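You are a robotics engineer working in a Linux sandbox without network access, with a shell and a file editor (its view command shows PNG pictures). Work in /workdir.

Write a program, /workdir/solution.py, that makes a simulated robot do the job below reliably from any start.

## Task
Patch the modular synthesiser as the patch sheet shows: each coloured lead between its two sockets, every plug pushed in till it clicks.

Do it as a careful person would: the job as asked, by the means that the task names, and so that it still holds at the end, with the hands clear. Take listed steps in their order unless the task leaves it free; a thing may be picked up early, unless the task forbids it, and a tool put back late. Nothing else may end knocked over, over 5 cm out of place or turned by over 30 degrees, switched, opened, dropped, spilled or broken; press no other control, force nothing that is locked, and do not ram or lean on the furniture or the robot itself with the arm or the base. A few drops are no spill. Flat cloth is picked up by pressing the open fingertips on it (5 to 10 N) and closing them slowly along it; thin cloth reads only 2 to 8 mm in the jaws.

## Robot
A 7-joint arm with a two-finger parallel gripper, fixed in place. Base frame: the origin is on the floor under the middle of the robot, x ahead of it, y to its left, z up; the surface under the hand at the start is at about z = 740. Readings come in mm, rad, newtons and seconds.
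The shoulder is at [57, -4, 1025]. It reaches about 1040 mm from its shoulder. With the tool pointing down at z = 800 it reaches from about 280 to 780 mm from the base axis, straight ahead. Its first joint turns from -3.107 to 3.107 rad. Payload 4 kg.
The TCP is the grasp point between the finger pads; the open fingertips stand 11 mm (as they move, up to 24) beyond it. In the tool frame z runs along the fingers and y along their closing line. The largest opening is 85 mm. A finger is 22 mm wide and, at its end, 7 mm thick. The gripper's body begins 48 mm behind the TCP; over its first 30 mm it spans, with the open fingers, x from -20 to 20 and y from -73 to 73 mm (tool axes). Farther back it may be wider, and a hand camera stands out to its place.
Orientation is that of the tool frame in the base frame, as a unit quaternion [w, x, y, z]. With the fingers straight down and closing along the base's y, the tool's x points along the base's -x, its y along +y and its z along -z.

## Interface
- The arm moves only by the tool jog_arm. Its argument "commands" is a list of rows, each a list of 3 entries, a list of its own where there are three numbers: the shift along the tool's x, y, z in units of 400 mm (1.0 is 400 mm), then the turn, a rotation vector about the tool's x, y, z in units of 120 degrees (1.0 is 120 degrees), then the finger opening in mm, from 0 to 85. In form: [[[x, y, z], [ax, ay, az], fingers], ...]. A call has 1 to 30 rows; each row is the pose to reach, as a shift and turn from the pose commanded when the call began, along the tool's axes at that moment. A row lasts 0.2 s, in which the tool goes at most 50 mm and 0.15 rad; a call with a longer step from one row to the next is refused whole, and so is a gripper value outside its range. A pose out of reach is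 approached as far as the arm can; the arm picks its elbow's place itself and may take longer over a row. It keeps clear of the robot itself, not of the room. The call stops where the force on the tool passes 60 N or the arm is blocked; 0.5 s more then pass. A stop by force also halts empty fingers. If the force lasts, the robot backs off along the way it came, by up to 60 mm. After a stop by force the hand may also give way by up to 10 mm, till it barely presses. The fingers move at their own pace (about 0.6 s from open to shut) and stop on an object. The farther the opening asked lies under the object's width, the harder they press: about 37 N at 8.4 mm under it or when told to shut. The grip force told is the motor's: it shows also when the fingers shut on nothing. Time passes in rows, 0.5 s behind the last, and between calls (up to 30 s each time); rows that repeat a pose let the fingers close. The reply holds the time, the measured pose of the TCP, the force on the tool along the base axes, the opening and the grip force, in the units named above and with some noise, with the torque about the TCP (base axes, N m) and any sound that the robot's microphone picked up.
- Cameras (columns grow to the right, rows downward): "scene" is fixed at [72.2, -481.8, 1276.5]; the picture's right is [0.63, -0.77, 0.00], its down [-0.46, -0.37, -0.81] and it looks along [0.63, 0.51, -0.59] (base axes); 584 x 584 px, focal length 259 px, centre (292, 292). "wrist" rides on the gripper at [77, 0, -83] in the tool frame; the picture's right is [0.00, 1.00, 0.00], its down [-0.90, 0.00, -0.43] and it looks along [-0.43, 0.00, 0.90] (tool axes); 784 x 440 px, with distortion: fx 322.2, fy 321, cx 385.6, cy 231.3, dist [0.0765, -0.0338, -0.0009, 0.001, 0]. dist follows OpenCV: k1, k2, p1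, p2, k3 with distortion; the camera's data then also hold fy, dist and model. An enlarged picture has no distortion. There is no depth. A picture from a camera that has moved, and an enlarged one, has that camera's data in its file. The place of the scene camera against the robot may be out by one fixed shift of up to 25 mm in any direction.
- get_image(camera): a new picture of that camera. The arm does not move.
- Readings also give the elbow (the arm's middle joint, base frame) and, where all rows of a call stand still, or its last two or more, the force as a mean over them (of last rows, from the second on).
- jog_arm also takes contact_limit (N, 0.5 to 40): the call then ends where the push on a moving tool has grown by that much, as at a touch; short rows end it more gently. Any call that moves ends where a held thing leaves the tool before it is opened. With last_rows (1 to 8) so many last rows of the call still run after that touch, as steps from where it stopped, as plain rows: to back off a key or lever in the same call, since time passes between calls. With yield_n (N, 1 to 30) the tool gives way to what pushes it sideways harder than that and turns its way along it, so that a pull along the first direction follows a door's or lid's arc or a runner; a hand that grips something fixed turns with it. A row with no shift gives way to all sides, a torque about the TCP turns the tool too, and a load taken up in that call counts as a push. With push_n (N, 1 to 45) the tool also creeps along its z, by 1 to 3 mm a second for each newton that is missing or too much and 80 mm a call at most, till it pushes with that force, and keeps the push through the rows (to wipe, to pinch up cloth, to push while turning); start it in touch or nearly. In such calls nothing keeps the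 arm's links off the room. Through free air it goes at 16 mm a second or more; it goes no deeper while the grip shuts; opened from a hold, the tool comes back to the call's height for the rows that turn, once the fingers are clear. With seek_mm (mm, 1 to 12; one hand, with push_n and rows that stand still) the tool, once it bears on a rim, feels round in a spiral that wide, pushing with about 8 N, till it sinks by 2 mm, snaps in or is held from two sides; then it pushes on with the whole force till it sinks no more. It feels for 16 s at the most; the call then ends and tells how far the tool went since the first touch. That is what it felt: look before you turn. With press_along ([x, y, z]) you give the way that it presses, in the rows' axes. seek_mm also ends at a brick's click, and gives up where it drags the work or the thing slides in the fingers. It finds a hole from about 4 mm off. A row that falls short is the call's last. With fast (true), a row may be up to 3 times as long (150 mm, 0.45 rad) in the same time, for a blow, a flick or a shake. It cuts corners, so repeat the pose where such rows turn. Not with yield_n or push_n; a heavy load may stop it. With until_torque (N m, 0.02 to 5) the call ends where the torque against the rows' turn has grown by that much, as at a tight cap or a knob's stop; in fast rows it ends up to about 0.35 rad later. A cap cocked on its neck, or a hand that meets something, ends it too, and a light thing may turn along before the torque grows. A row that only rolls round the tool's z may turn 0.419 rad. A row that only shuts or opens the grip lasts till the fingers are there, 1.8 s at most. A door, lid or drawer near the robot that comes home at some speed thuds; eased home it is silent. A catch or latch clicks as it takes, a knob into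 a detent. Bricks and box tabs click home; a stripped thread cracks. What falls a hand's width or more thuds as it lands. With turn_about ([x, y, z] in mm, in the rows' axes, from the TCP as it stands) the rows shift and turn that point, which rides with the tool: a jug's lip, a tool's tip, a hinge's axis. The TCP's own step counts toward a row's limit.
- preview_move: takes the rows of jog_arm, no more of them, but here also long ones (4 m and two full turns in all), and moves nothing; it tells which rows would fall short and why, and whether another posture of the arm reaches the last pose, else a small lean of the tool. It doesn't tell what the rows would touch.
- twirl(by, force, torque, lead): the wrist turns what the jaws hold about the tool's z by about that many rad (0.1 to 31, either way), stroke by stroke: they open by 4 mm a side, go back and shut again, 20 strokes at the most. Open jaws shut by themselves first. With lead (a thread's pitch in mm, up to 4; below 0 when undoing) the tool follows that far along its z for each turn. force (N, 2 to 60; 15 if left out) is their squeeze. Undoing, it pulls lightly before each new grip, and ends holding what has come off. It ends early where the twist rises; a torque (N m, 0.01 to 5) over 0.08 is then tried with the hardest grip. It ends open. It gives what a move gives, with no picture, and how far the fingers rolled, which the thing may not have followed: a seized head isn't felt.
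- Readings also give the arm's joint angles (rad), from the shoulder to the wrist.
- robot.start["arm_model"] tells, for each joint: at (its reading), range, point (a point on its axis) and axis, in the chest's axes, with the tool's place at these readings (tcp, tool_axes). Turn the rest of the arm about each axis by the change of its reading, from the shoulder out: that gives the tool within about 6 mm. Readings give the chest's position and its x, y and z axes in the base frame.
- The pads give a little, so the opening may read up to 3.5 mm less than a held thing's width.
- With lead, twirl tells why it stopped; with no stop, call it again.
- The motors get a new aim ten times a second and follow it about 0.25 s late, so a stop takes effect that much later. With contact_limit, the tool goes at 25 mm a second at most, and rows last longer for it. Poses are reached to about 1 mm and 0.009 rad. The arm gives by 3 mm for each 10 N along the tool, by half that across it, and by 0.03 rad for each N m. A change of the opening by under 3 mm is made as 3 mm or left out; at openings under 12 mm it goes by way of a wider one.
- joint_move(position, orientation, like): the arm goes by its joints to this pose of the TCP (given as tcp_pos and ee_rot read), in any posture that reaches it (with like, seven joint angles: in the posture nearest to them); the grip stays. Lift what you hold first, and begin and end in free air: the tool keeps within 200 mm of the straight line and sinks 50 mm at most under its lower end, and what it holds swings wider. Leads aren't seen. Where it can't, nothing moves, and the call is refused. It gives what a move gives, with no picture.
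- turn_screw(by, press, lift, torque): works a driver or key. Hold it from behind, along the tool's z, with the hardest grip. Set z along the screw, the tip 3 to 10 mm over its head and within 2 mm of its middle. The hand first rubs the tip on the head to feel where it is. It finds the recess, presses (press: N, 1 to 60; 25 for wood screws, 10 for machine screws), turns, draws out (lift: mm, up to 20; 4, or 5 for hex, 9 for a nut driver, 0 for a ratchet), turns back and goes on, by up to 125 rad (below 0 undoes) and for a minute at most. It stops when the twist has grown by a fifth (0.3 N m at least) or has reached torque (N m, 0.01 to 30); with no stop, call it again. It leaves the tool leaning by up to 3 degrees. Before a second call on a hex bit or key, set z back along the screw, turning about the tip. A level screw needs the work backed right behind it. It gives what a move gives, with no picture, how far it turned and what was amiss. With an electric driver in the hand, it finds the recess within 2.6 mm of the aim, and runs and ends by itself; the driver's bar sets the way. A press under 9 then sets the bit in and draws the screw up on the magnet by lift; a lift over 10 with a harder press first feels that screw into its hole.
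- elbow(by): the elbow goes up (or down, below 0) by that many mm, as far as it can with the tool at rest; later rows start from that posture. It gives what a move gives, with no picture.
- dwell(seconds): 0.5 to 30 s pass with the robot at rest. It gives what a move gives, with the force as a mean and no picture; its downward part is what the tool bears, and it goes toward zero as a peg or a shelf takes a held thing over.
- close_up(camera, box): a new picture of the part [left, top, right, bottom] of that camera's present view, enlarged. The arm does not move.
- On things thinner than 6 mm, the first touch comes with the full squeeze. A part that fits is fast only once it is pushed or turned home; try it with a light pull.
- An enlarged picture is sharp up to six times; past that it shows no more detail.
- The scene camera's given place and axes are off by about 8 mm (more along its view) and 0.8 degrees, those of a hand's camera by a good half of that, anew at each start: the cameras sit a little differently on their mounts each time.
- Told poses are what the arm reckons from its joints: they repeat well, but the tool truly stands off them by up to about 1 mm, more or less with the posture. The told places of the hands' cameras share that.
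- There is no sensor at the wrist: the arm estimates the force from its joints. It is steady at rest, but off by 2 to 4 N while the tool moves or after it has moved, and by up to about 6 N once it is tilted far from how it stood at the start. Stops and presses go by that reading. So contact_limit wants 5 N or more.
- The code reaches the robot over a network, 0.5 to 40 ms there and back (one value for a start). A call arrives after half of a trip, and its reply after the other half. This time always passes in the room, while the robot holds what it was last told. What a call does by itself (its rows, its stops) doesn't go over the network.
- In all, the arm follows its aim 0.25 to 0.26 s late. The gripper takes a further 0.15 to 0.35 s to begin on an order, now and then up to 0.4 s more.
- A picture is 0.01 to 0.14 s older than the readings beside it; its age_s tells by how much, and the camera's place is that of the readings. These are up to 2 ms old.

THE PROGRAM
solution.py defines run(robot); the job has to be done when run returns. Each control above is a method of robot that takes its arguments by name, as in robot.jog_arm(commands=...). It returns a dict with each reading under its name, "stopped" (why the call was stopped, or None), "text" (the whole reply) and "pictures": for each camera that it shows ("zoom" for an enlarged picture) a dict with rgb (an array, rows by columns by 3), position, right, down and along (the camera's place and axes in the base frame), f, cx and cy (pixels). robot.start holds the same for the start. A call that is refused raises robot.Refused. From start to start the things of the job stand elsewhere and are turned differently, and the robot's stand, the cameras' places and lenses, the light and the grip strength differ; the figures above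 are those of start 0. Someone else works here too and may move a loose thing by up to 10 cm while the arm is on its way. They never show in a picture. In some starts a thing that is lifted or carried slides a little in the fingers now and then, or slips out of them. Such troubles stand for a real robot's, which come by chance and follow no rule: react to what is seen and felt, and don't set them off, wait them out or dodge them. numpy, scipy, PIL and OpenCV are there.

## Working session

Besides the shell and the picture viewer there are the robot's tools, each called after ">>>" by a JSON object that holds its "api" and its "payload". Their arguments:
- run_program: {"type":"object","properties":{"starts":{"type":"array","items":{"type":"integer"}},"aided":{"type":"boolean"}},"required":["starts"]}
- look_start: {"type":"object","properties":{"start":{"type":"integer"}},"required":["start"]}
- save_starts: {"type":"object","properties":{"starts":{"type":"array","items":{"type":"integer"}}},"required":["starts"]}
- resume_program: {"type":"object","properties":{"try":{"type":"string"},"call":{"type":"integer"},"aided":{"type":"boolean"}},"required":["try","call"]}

Start 0 reads:
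t: 0.0
tcp_pos: [417.2, 95.3, 1110.9]
ee_rot: [0.001, -0.001, 1.0, -0.001]
ft_force: [0.0, 0.0, 0.0]
moment: [0.0, 0.0, 0.0]
width: 85.1
finger_force: 0.1
joint angles: [-0.682, 0.412, -1.4, 1.48, 0.408, 1.585, 2.447]
elbow: [179.2, -111.0, 1413.0]
chest position: [-0.1, -0.1, 1024.8]
chest axes: [[1.0, 0.0004, 0.0], [-0.0004, 1.0, 0.0], [0.0, 0.0, 1.0]]
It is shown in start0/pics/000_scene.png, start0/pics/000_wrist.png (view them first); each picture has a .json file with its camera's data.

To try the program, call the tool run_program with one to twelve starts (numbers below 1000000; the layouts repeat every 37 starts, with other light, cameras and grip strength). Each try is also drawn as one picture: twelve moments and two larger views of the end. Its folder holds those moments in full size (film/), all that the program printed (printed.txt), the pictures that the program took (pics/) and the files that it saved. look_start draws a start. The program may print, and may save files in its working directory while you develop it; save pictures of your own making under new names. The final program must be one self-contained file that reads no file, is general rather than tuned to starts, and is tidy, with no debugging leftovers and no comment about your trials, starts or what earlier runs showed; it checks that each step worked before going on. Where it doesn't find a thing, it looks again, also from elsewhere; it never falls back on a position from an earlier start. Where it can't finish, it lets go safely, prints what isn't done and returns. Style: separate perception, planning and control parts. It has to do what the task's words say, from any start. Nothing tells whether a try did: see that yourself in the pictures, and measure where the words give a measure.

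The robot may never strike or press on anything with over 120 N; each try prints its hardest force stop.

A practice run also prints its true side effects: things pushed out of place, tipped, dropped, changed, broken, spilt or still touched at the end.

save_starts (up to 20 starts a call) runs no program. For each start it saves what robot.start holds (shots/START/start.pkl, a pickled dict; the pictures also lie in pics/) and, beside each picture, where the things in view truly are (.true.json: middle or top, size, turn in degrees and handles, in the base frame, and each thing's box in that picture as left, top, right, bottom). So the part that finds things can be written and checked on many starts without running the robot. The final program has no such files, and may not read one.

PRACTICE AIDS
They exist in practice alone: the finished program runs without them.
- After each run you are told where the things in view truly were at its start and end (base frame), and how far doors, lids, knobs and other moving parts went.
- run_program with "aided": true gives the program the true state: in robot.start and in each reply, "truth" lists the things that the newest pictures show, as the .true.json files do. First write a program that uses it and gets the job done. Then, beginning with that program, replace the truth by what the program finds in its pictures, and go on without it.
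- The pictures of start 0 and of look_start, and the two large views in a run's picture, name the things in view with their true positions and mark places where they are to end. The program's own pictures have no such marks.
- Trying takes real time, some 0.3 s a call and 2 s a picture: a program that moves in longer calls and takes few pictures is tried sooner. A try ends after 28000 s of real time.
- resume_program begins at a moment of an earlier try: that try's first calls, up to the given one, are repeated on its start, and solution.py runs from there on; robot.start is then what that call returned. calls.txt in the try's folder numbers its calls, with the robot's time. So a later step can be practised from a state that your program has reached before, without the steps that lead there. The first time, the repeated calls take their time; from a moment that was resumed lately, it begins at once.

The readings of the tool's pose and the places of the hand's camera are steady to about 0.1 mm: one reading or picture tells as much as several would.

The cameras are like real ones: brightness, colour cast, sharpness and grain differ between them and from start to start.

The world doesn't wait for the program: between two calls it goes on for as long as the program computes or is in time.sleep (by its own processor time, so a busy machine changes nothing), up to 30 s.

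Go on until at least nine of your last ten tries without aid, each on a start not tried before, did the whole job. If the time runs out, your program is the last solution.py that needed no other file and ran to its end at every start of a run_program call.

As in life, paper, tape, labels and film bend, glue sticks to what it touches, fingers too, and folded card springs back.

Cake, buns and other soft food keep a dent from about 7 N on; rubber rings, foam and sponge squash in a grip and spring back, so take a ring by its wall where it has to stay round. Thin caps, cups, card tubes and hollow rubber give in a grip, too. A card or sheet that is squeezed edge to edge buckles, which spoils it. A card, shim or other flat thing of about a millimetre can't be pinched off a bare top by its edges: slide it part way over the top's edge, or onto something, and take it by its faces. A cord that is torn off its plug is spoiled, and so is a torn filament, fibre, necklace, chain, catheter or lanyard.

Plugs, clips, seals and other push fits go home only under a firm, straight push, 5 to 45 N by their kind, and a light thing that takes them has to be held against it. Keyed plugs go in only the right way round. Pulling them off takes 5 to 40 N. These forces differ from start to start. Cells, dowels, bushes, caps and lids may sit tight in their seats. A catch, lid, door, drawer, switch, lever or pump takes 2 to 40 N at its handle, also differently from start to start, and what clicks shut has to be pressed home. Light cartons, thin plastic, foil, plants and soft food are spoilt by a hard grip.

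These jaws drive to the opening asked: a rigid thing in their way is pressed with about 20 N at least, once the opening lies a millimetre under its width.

```bash
cd /workdir; ls -laR . | head -50; cat start0/pics/*.json; nproc; free -g; python3 -c "import cv2, scipy, numpy; print(cv2.__version__, scipy.__version__, numpy.__version__)"
```

```text
.:
total 16
drwxr-xr-x  4 agent agent 4096 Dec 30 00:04 .
drwxr-xr-x 22 root  root  4096 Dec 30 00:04 ..
drwxr-xr-x  2 agent agent 4096 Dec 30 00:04 pics
drwxr-xr-x  3 agent agent 4096 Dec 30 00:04 start0

./pics:
total 8
drwxr-xr-x 2 agent agent 4096 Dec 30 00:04 .
drwxr-xr-x 4 agent agent 4096 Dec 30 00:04 ..

./start0:
total 12
drwxr-xr-x 3 agent agent 4096 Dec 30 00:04 .
drwxr-xr-x 4 agent agent 4096 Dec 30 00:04 ..
drwxr-xr-x 2 agent agent 4096 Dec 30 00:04 pics

./start0/pics:
total 928
drwxr-xr-x 2 agent agent   4096 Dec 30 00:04 .
drwxr-xr-x 3 agent agent   4096 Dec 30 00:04 ..
-rw-r--r-- 1 agent agent    195 Jan  1  1970 000_scene.json
-rw-r--r-- 1 agent agent 429508 Jan  1  1970 000_scene.png
-rw-r--r-- 1 agent agent    270 Jan  1  1970 000_wrist.json
-rw-r--r-- 1 agent agent 502053 Jan  1  1970 000_wrist.png
{"position": [72.2, -481.8, 1276.5], "right": [0.6326, -0.7744, 0.0], "down": [-0.457, -0.3733, -0.8073], "along": [0.6252, 0.5107, -0.5901], "f": 259.2, "cx": 292.0, "cy": 292.0, "age_s": 0.022}{"position": [340.2, 94.9, 1194.2], "right": [-0.0012, 1.0, -0.0012], "down": [0.9019, 0.0016, 0.432], "along": [0.432, -0.0006, -0.9019], "f": 322.2, "cx": 385.6, "cy": 231.3, "fy": 321.0, "dist": [0.0765, -0.0338, -0.0009, 0.001, 0], "model": "radial", "age_s": 0.045}2
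               total        used        free      shared  buff/cache   available
Mem:               3           0           3           0           0           3
Swap:              0           0           0
4.12.0 1.16.1 2.3.5
```

View /workdir/start0/pics/000_scene.png

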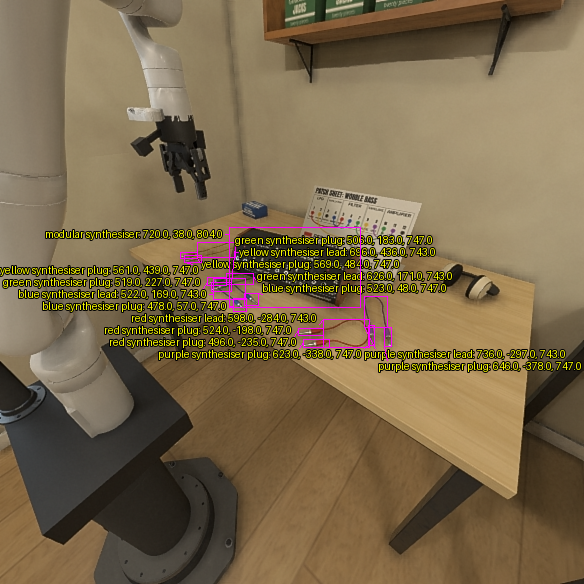

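View /workdir/start0/pics/000_wrist.png

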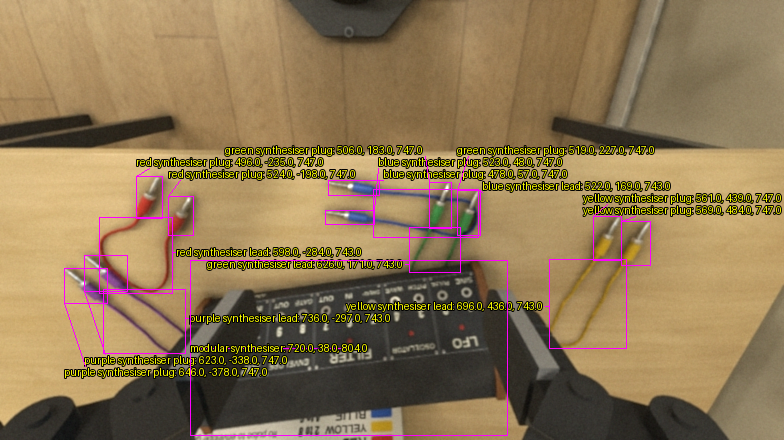

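>>> {"api": "save_starts", "payload": {"starts": [0,1,2,3,4,5,6,7,8,9,10,11,12,13,14,15,16,17,18,19]}}

```text
shots/0: start.pkl, pics/000_scene.true.json, pics/000_wrist.true.json
shots/1: start.pkl, pics/000_scene.true.json, pics/000_wrist.true.json
shots/2: start.pkl, pics/000_scene.true.json, pics/000_wrist.true.json
shots/3: start.pkl, pics/000_scene.true.json, pics/000_wrist.true.json
shots/4: start.pkl, pics/000_scene.true.json, pics/000_wrist.true.json
shots/5: start.pkl, pics/000_scene.true.json, pics/000_wrist.true.json
shots/6: start.pkl, pics/000_scene.true.json, pics/000_wrist.true.json
shots/7: start.pkl, pics/000_scene.true.json, pics/000_wrist.true.json
shots/8: start.pkl, pics/000_scene.true.json, pics/000_wrist.true.json
shots/9: start.pkl, pics/000_scene.true.json, pics/000_wrist.true.json
shots/10: start.pkl, pics/000_scene.true.json, pics/000_wrist.true.json
shots/11: start.pkl, pics/000_scene.true.json, pics/000_wrist.true.json
shots/12: start.pkl, pics/000_scene.true.json, pics/000_wrist.true.json
shots/13: start.pkl, pics/000_scene.true.json, pics/000_wrist.true.json
shots/14: start.pkl, pics/000_scene.true.json, pics/000_wrist.true.json
shots/15: start.pkl, pics/000_scene.true.json, pics/000_wrist.true.json
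shots/16: start.pkl, pics/000_scene.true.json, pics/000_wrist.true.json
shots/17: start.pkl, pics/000_scene.true.json, pics/000_wrist.true.json
shots/18: start.pkl, pics/000_scene.true.json, pics/000_wrist.true.json
shots/19: start.pkl, pics/000_scene.true.json, pics/000_wrist.true.json
```

>>> {"api": "look_start", "payload": {"start": 1}}

```text
t: 0.0
tcp_pos: [-53.6, 372.4, 1130.4]
ee_rot: [0.0, 0.0, 1.0, 0.001]
ft_force: [0.0, 0.0, 0.0]
moment: [0.0, 0.0, 0.0]
width: 85.3
finger_force: 0.0
joint angles: [1.374, 0.23, -0.646, 1.374, 0.138, 1.581, 1.138]
elbow: [84.9, 90.0, 1435.1]
chest position: [-0.1, -0.2, 1024.9]
chest axes: [[1.0, 0.0, 0.0], [0.0, 1.0, 0.0], [0.0, 0.0, 1.0]]
pictures: runs/002_start1/pics/000_scene.png, runs/002_start1/pics/000_wrist.png
```

```bash
cd /workdir; ls -R shots/0 runs; cat shots/0/pics/000_scene.true.json; echo; cat shots/0/pics/000_wrist.true.json; python3 -c "
import pickle
d=pickle.load(open('shots/0/start.pkl','rb'))
for k,v in d.items():
    if k=='pictures':
        for c,p in v.items(): print(c,{a:(b if a!='rgb' else b.shape) for a,b in p.items()})
    else: print(k,repr(v))
"
```

```text
runs:
002_start1

runs/002_start1:
pics

runs/002_start1/pics:
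000_scene.json
000_scene.png
000_wrist.json
000_wrist.png

shots/0:
pics
start.pkl

shots/0/pics:
000_scene.json
000_scene.png
000_scene.true.json
000_wrist.json
000_wrist.png
000_wrist.true.json
{"time_s": 0.0, "things": [{"name": "red synthesiser lead", "centre": [598.0, -284.0, 743.0], "corners": [[524.0, -256.0, 747.0], [606.0, -335.0, 742.0], [662.0, -283.0, 742.0], [551.0, -220.0, 747.0]], "top_z": 747.0, "box": [323, 319, 369, 347]}, {"name": "red synthesiser plug", "centre": [524.0, -198.0, 747.0], "size": [15.0, 15.0, 74.0], "yaw": -127.0, "tilt": 90, "foot_top_z": [740.0, 755.0], "box": [298, 328, 323, 335]}, {"name": "red synthesiser plug", "centre": [496.0, -235.0, 747.0], "size": [15.0, 15.0, 74.0], "yaw": -127.0, "tilt": 90, "foot_top_z": [740.0, 755.0], "box": [303, 339, 329, 347]}, {"name": "yellow synthesiser lead", "centre": [696.0, 436.0, 743.0], "corners": [[595.0, 432.0, 747.0], [769.0, 404.0, 742.0], [777.0, 446.0, 742.0], [604.0, 477.0, 747.0]], "top_z": 747.0, "box": [197, 242, 235, 257]}, {"name": "yellow synthesiser plug", "centre": [569.0, 484.0, 747.0], "size": [15.0, 15.0, 74.0], "yaw": -101.0, "tilt": 90, "foot_top_z": [740.0, 755.0], "box": [180, 252, 197, 258]}, {"name": "yellow synthesiser plug", "centre": [561.0, 439.0, 747.0], "size": [15.0, 15.0, 74.0], "yaw": -101.0, "tilt": 90, "foot_top_z": [740.0, 755.0], "box": [184, 255, 201, 262]}, {"name": "blue synthesiser lead", "centre": [522.0, 169.0, 743.0], "corners": [[484.0, 91.0, 747.0], [530.0, 83.0, 747.0], [553.0, 233.0, 742.0], [511.0, 235.0, 742.0]], "top_z": 747.0, "box": [213, 278, 245, 299]}, {"name": "blue synthesiser plug", "centre": [478.0, 57.0, 747.0], "size": [15.0, 15.0, 74.0], "yaw": -10.0, "tilt": 90, "foot_top_z": [740.0, 755.0], "box": [233, 298, 246, 311]}, {"name":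 "blue synthesiser plug", "centre": [523.0, 48.0, 747.0], "size": [15.0, 15.0, 74.0], "yaw": -10.0, "tilt": 90, "foot_top_z": [740.0, 755.0], "box": [244, 293, 258, 305]}, {"name": "green synthesiser lead", "centre": [626.0, 171.0, 743.0], "corners": [[540.0, 173.0, 747.0], [681.0, 130.0, 742.0], [692.0, 168.0, 742.0], [553.0, 217.0, 747.0]], "top_z": 747.0, "box": [226, 273, 253, 284]}, {"name": "green synthesiser plug", "centre": [519.0, 227.0, 747.0], "size": [15.0, 15.0, 74.0], "yaw": -106.0, "tilt": 90, "foot_top_z": [740.0, 755.0], "box": [207, 277, 226, 285]}, {"name": "green synthesiser plug", "centre": [506.0, 183.0, 747.0], "size": [15.0, 15.0, 74.0], "yaw": -107.0, "tilt": 90, "foot_top_z": [740.0, 755.0], "box": [211, 282, 231, 291]}, {"name": "purple synthesiser lead", "centre": [736.0, -297.0, 743.0], "corners": [[653.0, -321.0, 747.0], [676.0, -360.0, 747.0], [802.0, -279.0, 742.0], [784.0, -248.0, 742.0]], "top_z": 747.0, "box": [364, 296, 387, 327]}, {"name": "purple synthesiser plug", "centre": [623.0, -338.0, 747.0], "size": [15.0, 15.0, 74.0], "yaw": -59.0, "tilt": 90, "foot_top_z": [740.0, 755.0], "box": [368, 325, 374, 345]}, {"name": "purple synthesiser plug", "centre": [646.0, -378.0, 747.0], "size": [15.0, 15.0, 74.0], "yaw": -59.0, "tilt": 90, "foot_top_z": [740.0, 755.0], "box": [384, 327, 391, 346]}, {"name": "modular synthesiser", "centre": [720.0, 38.0, 804.0], "size": [460.0, 167.0, 128.0], "yaw": -81.0, "tilt": 0, "foot_top_z": [740.0, 868.0], "box": [229, 227, 360, 307]}]}
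{"time_s": 0.0, "things": [{"name": "red synthesiser lead", "centre": [598.0, -284.0, 743.0], "corners": [[524.0, -256.0, 747.0], [606.0, -335.0, 742.0], [662.0, -283.0, 742.0], [551.0, -220.0, 747.0]], "top_z": 747.0, "box": [99, 217, 172, 293]}, {"name": "red synthesiser plug", "centre": [524.0, -198.0, 747.0], "size": [15.0, 15.0, 74.0], "yaw": -127.0, "tilt": 90, "foot_top_z": [740.0, 755.0], "box": [168, 196, 193, 235]}, {"name": "red synthesiser plug", "centre": [496.0, -235.0, 747.0], "size": [15.0, 15.0, 74.0], "yaw": -127.0, "tilt": 90, "foot_top_z": [740.0, 755.0], "box": [136, 176, 162, 218]}, {"name": "yellow synthesiser lead", "centre": [696.0, 436.0, 743.0], "corners": [[595.0, 432.0, 747.0], [769.0, 404.0, 742.0], [777.0, 446.0, 742.0], [604.0, 477.0, 747.0]], "top_z": 747.0, "box": [549, 259, 626, 348]}, {"name": "yellow synthesiser plug", "centre": [569.0, 484.0, 747.0], "size": [15.0, 15.0, 74.0], "yaw": -101.0, "tilt": 90, "foot_top_z": [740.0, 755.0], "box": [621, 221, 650, 265]}, {"name": "yellow synthesiser plug", "centre": [561.0, 439.0, 747.0], "size": [15.0, 15.0, 74.0], "yaw": -101.0, "tilt": 90, "foot_top_z": [740.0, 755.0], "box": [593, 216, 621, 260]}, {"name": "blue synthesiser lead", "centre": [522.0, 169.0, 743.0], "corners": [[484.0, 91.0, 747.0], [530.0, 83.0, 747.0], [553.0, 233.0, 742.0], [511.0, 235.0, 742.0]], "top_z": 747.0, "box": [373, 189, 478, 237]}, {"name": "blue synthesiser plug", "centre": [478.0, 57.0, 747.0], "size": [15.0, 15.0, 74.0], "yaw": -10.0, "tilt": 90, "foot_top_z": [740.0, 755.0], "box": [328, 180, 379, 195]}, {"name": "blue synthesiser plug", "centre": [523.0, 48.0, 747.0], "size": [15.0, 15.0, 74.0], "yaw": -10.0, "tilt": 90, "foot_top_z": [740.0, 755.0], "box": [325, 210, 374, 224]}, {"name": "green synthesiser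 lead", "centre": [626.0, 171.0, 743.0], "corners": [[540.0, 173.0, 747.0], [681.0, 130.0, 742.0], [692.0, 168.0, 742.0], [553.0, 217.0, 747.0]], "top_z": 747.0, "box": [409, 227, 460, 272]}, {"name": "green synthesiser plug", "centre": [519.0, 227.0, 747.0], "size": [15.0, 15.0, 74.0], "yaw": -106.0, "tilt": 90, "foot_top_z": [740.0, 755.0], "box": [457, 190, 480, 235]}, {"name": "green synthesiser plug", "centre": [506.0, 183.0, 747.0], "size": [15.0, 15.0, 74.0], "yaw": -107.0, "tilt": 90, "foot_top_z": [740.0, 755.0], "box": [429, 182, 451, 228]}, {"name": "purple synthesiser lead", "centre": [736.0, -297.0, 743.0], "corners": [[653.0, -321.0, 747.0], [676.0, -360.0, 747.0], [802.0, -279.0, 742.0], [784.0, -248.0, 742.0]], "top_z": 747.0, "box": [103, 289, 185, 353]}, {"name": "purple synthesiser plug", "centre": [623.0, -338.0, 747.0], "size": [15.0, 15.0, 74.0], "yaw": -59.0, "tilt": 90, "foot_top_z": [740.0, 755.0], "box": [84, 255, 127, 291]}, {"name": "purple synthesiser plug", "centre": [646.0, -378.0, 747.0], "size": [15.0, 15.0, 74.0], "yaw": -59.0, "tilt": 90, "foot_top_z": [740.0, 755.0], "box": [64, 268, 107, 303]}, {"name": "modular synthesiser", "centre": [720.0, 38.0, 804.0], "size": [460.0, 167.0, 128.0], "yaw": -81.0, "tilt": 0, "foot_top_z": [740.0, 868.0], "box": [190, 260, 507, 435]}]}stopped None
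text 't: 0.0\ntcp_pos: [417.2, 95.3, 1110.9]\nee_rot: [0.001, -0.001, 1.0, -0.001]\nft_force: [0.0, 0.0, 0.0]\nmoment: [0.0, 0.0, 0.0]\nwidth: 85.1\nfinger_force: 0.1\njoint angles: [-0.682, 0.412, -1.4, 1.48, 0.408, 1.585, 2.447]\nelbow: [179.2, -111.0, 1413.0]\nchest position: [-0.1, -0.1, 1024.8]\nchest axes: [[1.0, 0.0004, 0.0], [-0.0004, 1.0, 0.0], [0.0, 0.0, 1.0]]'
t 0.0
tcp_pos [417.2, 95.3, 1110.9]
ee_rot [0.001, -0.001, 1.0, -0.001]
ft_force [0.0, 0.0, 0.0]
moment [0.0, 0.0, 0.0]
width 85.1
finger_force 0.1
joint angles [-0.682, 0.412, -1.4, 1.48, 0.408, 1.585, 2.447]
elbow [179.2, -111.0, 1413.0]
chest position [-0.1, -0.1, 1024.8]
chest axes [[1.0, 0.0004, 0.0], [-0.0004, 1.0, 0.0], [0.0, 0.0, 1.0]]
scene {'position': array([  72.2, -481.8, 1276.5]), 'right': array([ 0.6326, -0.7744,  0.    ]), 'down': array([-0.457 , -0.3733, -0.8073]), 'along': array([ 0.6252,  0.5107, -0.5901]), 'f': 259.2, 'cx': 292.0, 'cy': 292.0, 'age_s': 0.022, 'rgb': (584, 584, 3)}
wrist {'position': array([ 340.2,   94.9, 1194.2]), 'right': array([-0.0012,  1.    , -0.0012]), 'down': array([0.9019, 0.0016, 0.432 ]), 'along': array([ 4.320e-01, -6.000e-04, -9.019e-01]), 'f': 322.2, 'cx': 385.6, 'cy': 231.3, 'fy': 321.0, 'dist': array([ 0.0765, -0.0338, -0.0009,  0.001 ,  0.    ]), 'model': 'radial', 'age_s': 0.045, 'rgb': (440, 784, 3)}
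arm_model {'at': [-0.68207, 0.4112, -1.39975, 1.48091, 0.40788, 1.58458, 2.44608], 'range': [[-3.05433, 3.05433], [-2.19911, 2.19911], [-3.05433, 3.05433], [0.03491, 2.53073], [-3.05433, 3.05433], [-2.04204, 2.04204], [-3.05433, 3.05433]], 'point': [[60.0, 0.0, -128.4], [56.6, -4.2, 0.0], [117.9, -62.1, 192.8], [179.4, -110.7, 388.2], [335.5, 27.5, 393.7], [416.6, 95.6, 395.3], [416.9, 95.4, 227.8]], 'axis': [[0.0, 0.0, 1.0], [0.6304, 0.7763, 0.0], [-0.3103, 0.2519, -0.9167], [-0.594, 0.7015, 0.3939], [-0.7671, -0.6413, -0.0146], [-0.6414, 0.7672, -0.0031], [-0.0025, 0.0019, 1.0]], 'slides': [False, False, False, False, False, False, False], 'tcp': [417.3, 95.1, 85.8], 'tool_axes': [[-1.0, -0.0008, -0.0025], [-0.0008, 1.0, -0.0019], [0.0025, -0.0019, -1.0]]}
```

View /workdir/runs/002_start1/pics/000_scene.png

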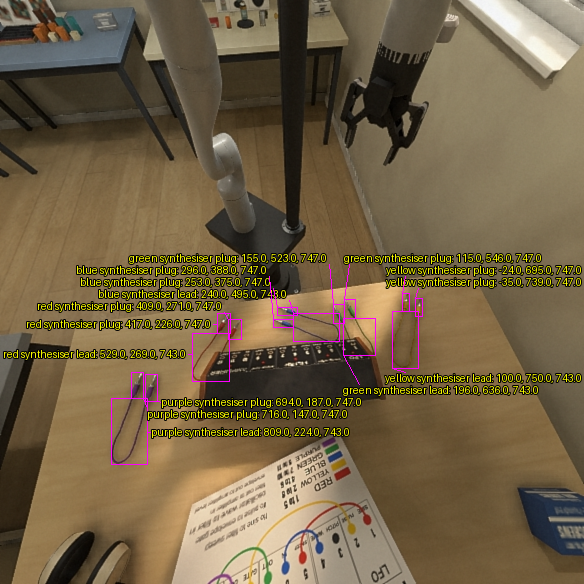

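View /workdir/runs/002_start1/pics/000_wrist.png

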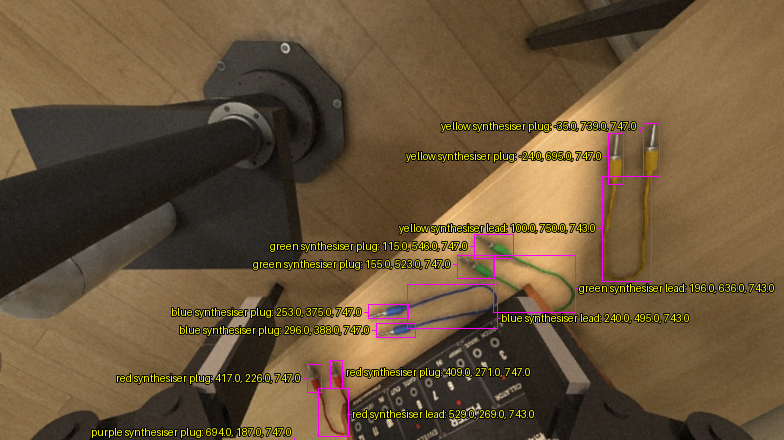

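>>> {"api": "save_starts", "payload": {"starts": [20,21,22,23,24,25,26,27,28,29,30,31,32,33,34,35,36]}}

```text
shots/20: start.pkl, pics/000_scene.true.json, pics/000_wrist.true.json
shots/21: start.pkl, pics/000_scene.true.json, pics/000_wrist.true.json
shots/22: start.pkl, pics/000_scene.true.json, pics/000_wrist.true.json
shots/23: start.pkl, pics/000_scene.true.json, pics/000_wrist.true.json
shots/24: start.pkl, pics/000_scene.true.json, pics/000_wrist.true.json
shots/25: start.pkl, pics/000_scene.true.json, pics/000_wrist.true.json
shots/26: start.pkl, pics/000_scene.true.json, pics/000_wrist.true.json
shots/27: start.pkl, pics/000_scene.true.json, pics/000_wrist.true.json
shots/28: start.pkl, pics/000_scene.true.json, pics/000_wrist.true.json
shots/29: start.pkl, pics/000_scene.true.json, pics/000_wrist.true.json
shots/30: start.pkl, pics/000_scene.true.json, pics/000_wrist.true.json
shots/31: start.pkl, pics/000_scene.true.json, pics/000_wrist.true.json
shots/32: start.pkl, pics/000_scene.true.json, pics/000_wrist.true.json
shots/33: start.pkl, pics/000_scene.true.json, pics/000_wrist.true.json
shots/34: start.pkl, pics/000_scene.true.json, pics/000_wrist.true.json
shots/35: start.pkl, pics/000_scene.true.json, pics/000_wrist.true.json
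shots/36: start.pkl, pics/000_scene.true.json, pics/000_wrist.true.json
```

```bash
cd /workdir; mkdir -p dev; cat > dev/mont.py <<'E'
import pickle,sys,numpy as np,cv2
def load(s): return pickle.load(open(f'/workdir/shots/{s}/start.pkl','rb'))
def mont(ims,cols):
    h=max(i.shape[0] for i in ims);w=max(i.shape[1] for i in ims)
    rows=(len(ims)+cols-1)//cols
    M=np.zeros((rows*h,cols*w,3),np.uint8)
    for k,i in enumerate(ims):
        M[k//cols*h:k//cols*h+i.shape[0],k%cols*w:k%cols*w+i.shape[1]]=i
    return M
if __name__=='__main__':
    for cam,cols,n in (('scene',3,9),('wrist',2,8)):
        for g in range(0,37,n):
            ims=[]
            for s in range(g,min(37,g+n)):
                try: im=load(s)['pictures'][cam]['rgb'][:,:,::-1].copy()
                except Exception as e: continue
                cv2.putText(im,str(s),(5,25),0,0.9,(0,255,255),2);ims.append(im)
            if ims: cv2.imwrite(f'/workdir/dev/m_{cam}_{g}.png',mont(ims,cols))
E
python3 dev/mont.py; ls dev
```

```text
m_scene_0.png
m_scene_18.png
m_scene_27.png
m_scene_36.png
m_scene_9.png
m_wrist_0.png
m_wrist_16.png
m_wrist_24.png
m_wrist_32.png
m_wrist_8.png
mont.py
```

View /workdir/dev/m_scene_0.png

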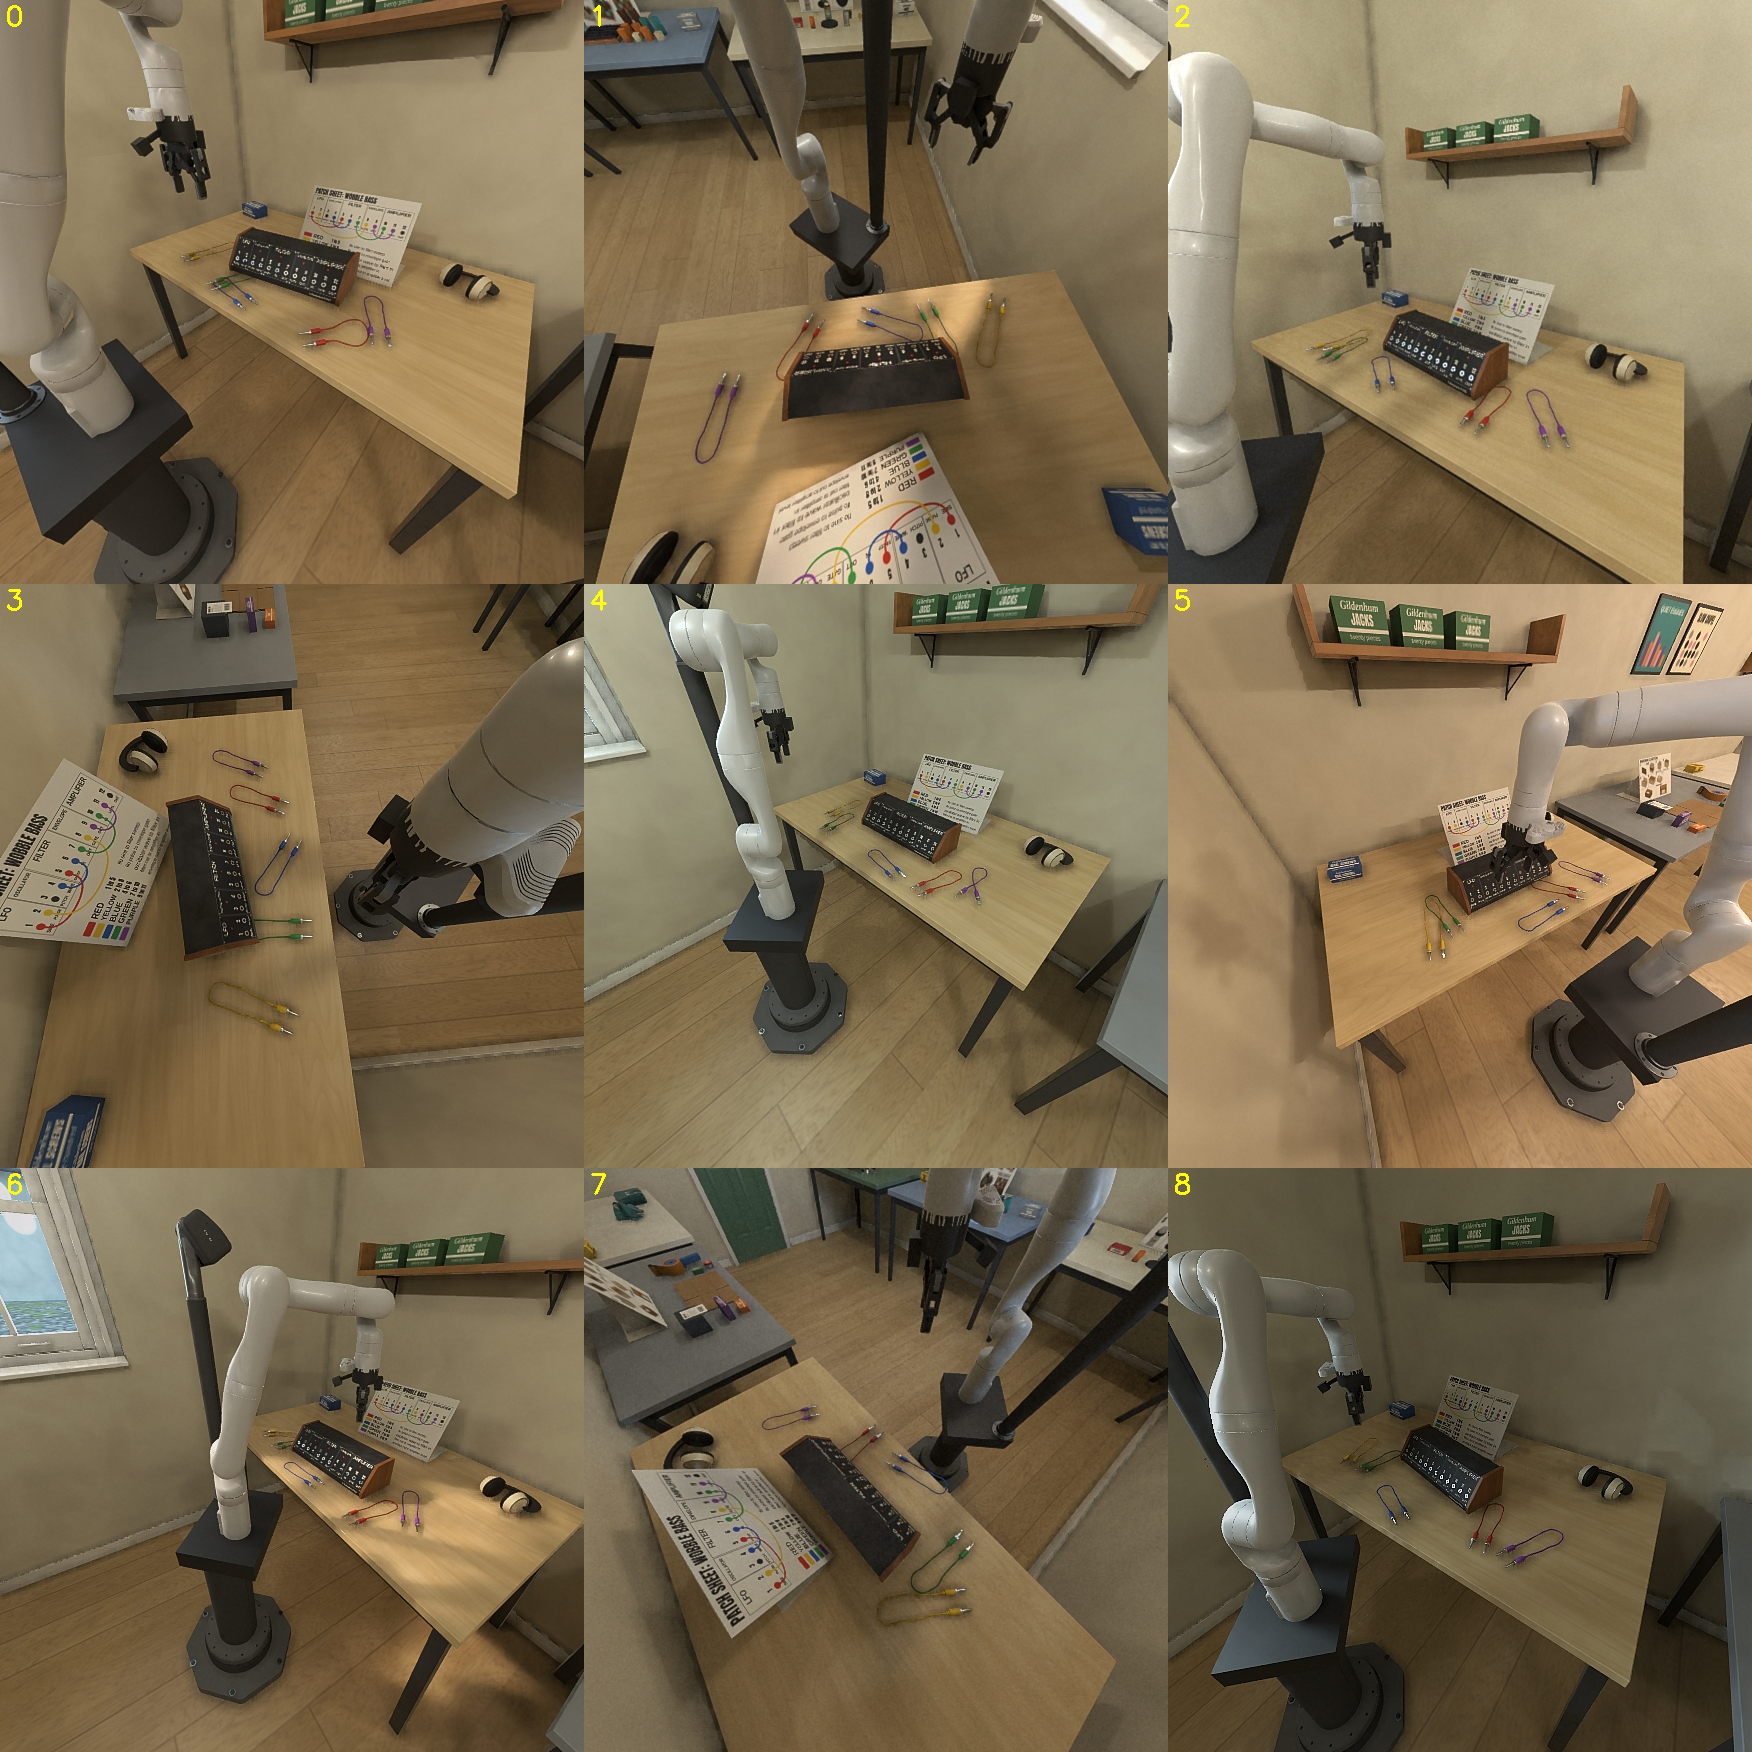

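View /workdir/dev/m_wrist_0.png

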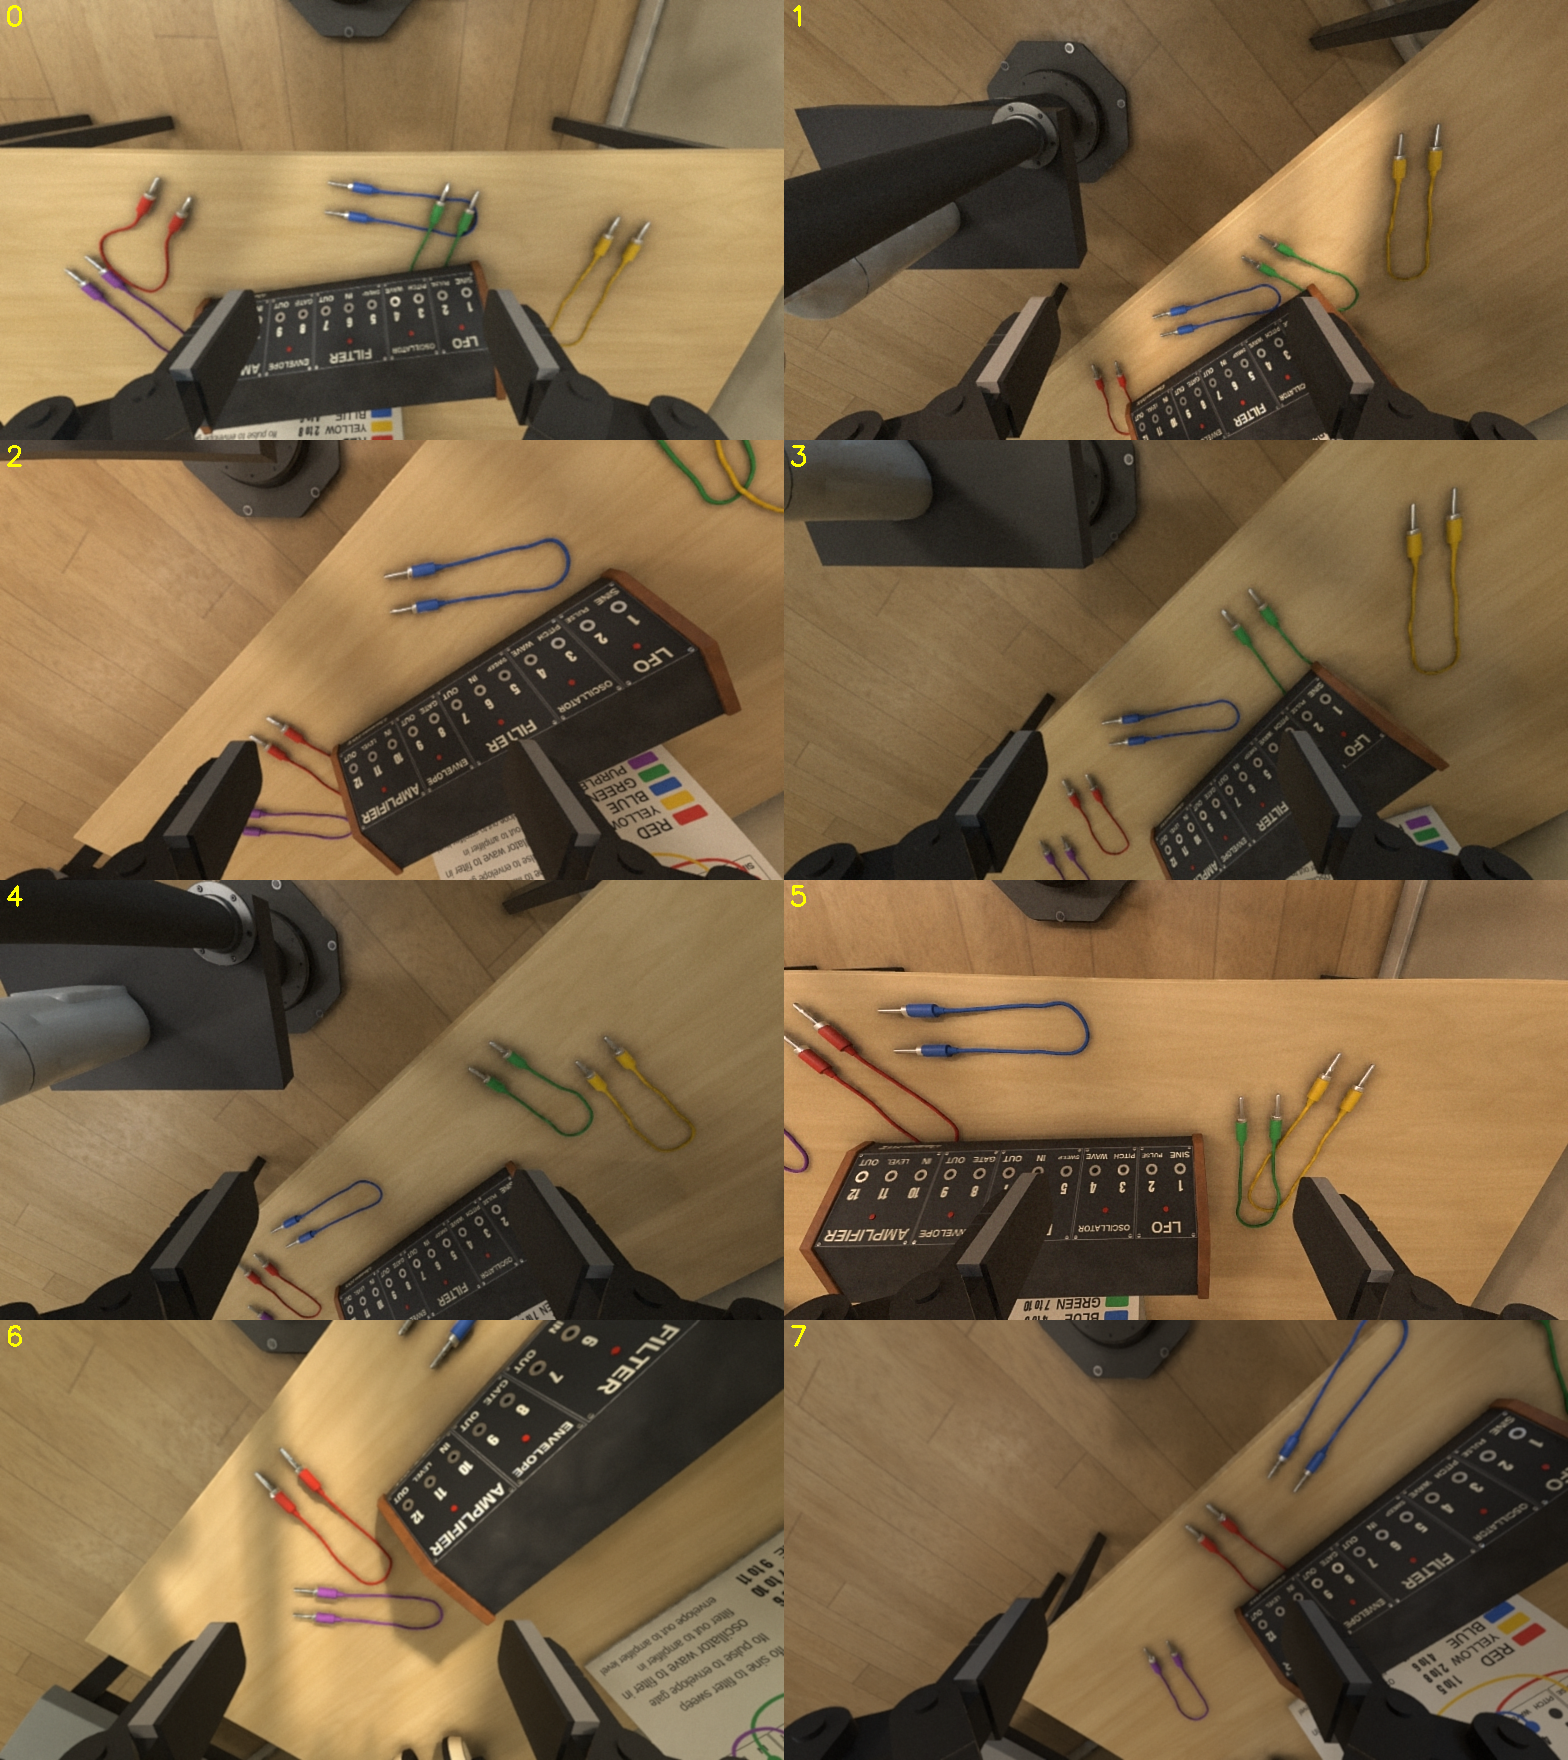

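View /workdir/dev/m_scene_9.png

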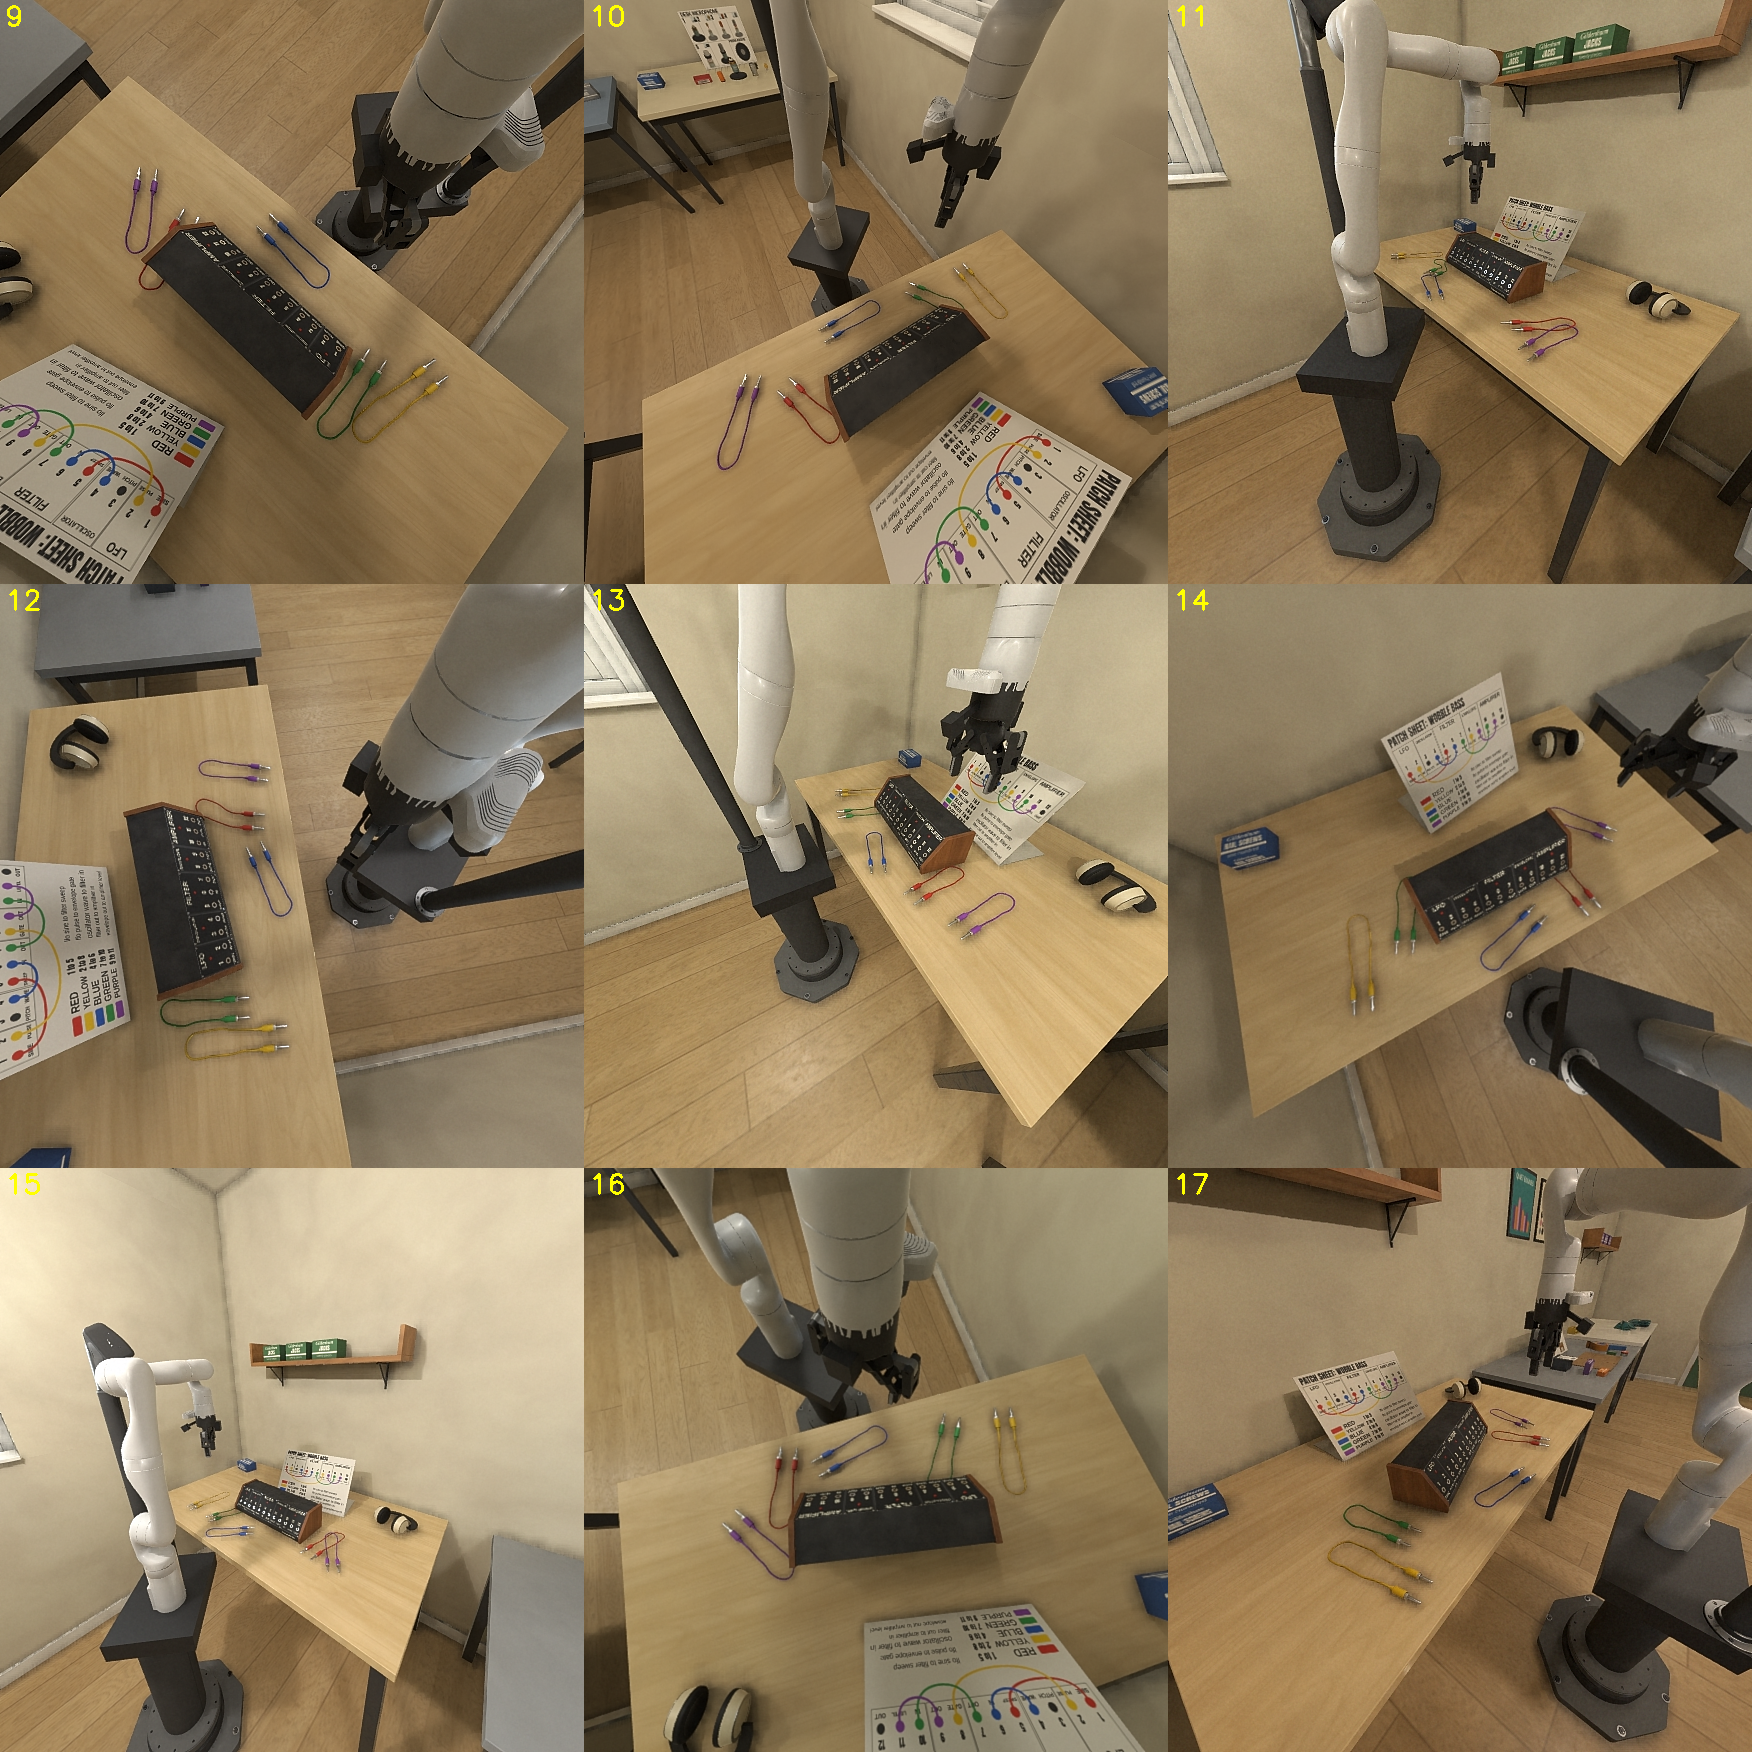

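```bash
cd /workdir; cat > dev/lay.py <<'E'
import pickle,json,numpy as np
for s in range(37):
    d=pickle.load(open(f'shots/{s}/start.pkl','rb'))
    T={}
    for c in ('scene','wrist'):
        for t in json.load(open(f'shots/{s}/pics/000_{c}.true.json'))['things']:
            T[(t['name'],tuple(t['centre']))]=t
    sy=[t for t in T.values() if t['name'].startswith('modular')][0]
    w=d['pictures']['wrist'];sc=d['pictures']['scene']
    print(s,'tcp',d['tcp_pos'],'syn',sy['centre'],sy['size'],sy['yaw'],'r',round(np.hypot(*sy['centre'][:2])),'az',round(np.degrees(np.arctan2(sy['centre'][1],sy['centre'][0]))),len(T),'f',w['f'],w['rgb'].shape[:2],sc['f'],sc['rgb'].shape[:2],d['chest position'], set(t['name'] for t in T.values() if 'synth' not in t['name']))
E
python3 dev/lay.py
```

```text
0 tcp [417.2, 95.3, 1110.9] syn [720.0, 38.0, 804.0] [460.0, 167.0, 128.0] -81.0 r 721 az 3 16 f 322.2 (440, 784) 259.2 (584, 584) [-0.1, -0.1, 1024.8] set()Traceback (most recent call last):
  File "/workdir/dev/lay.py", line 8, in <module>
    sy=[t for t in T.values() if t['name'].startswith('modular')][0]
       ~~~~~~~~~~~~~~~~~~~~~~~~~~~~~~~~~~~~~~~~~~~~~~~~~~~~~~~~~~^^^
IndexError: list index out of range
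```

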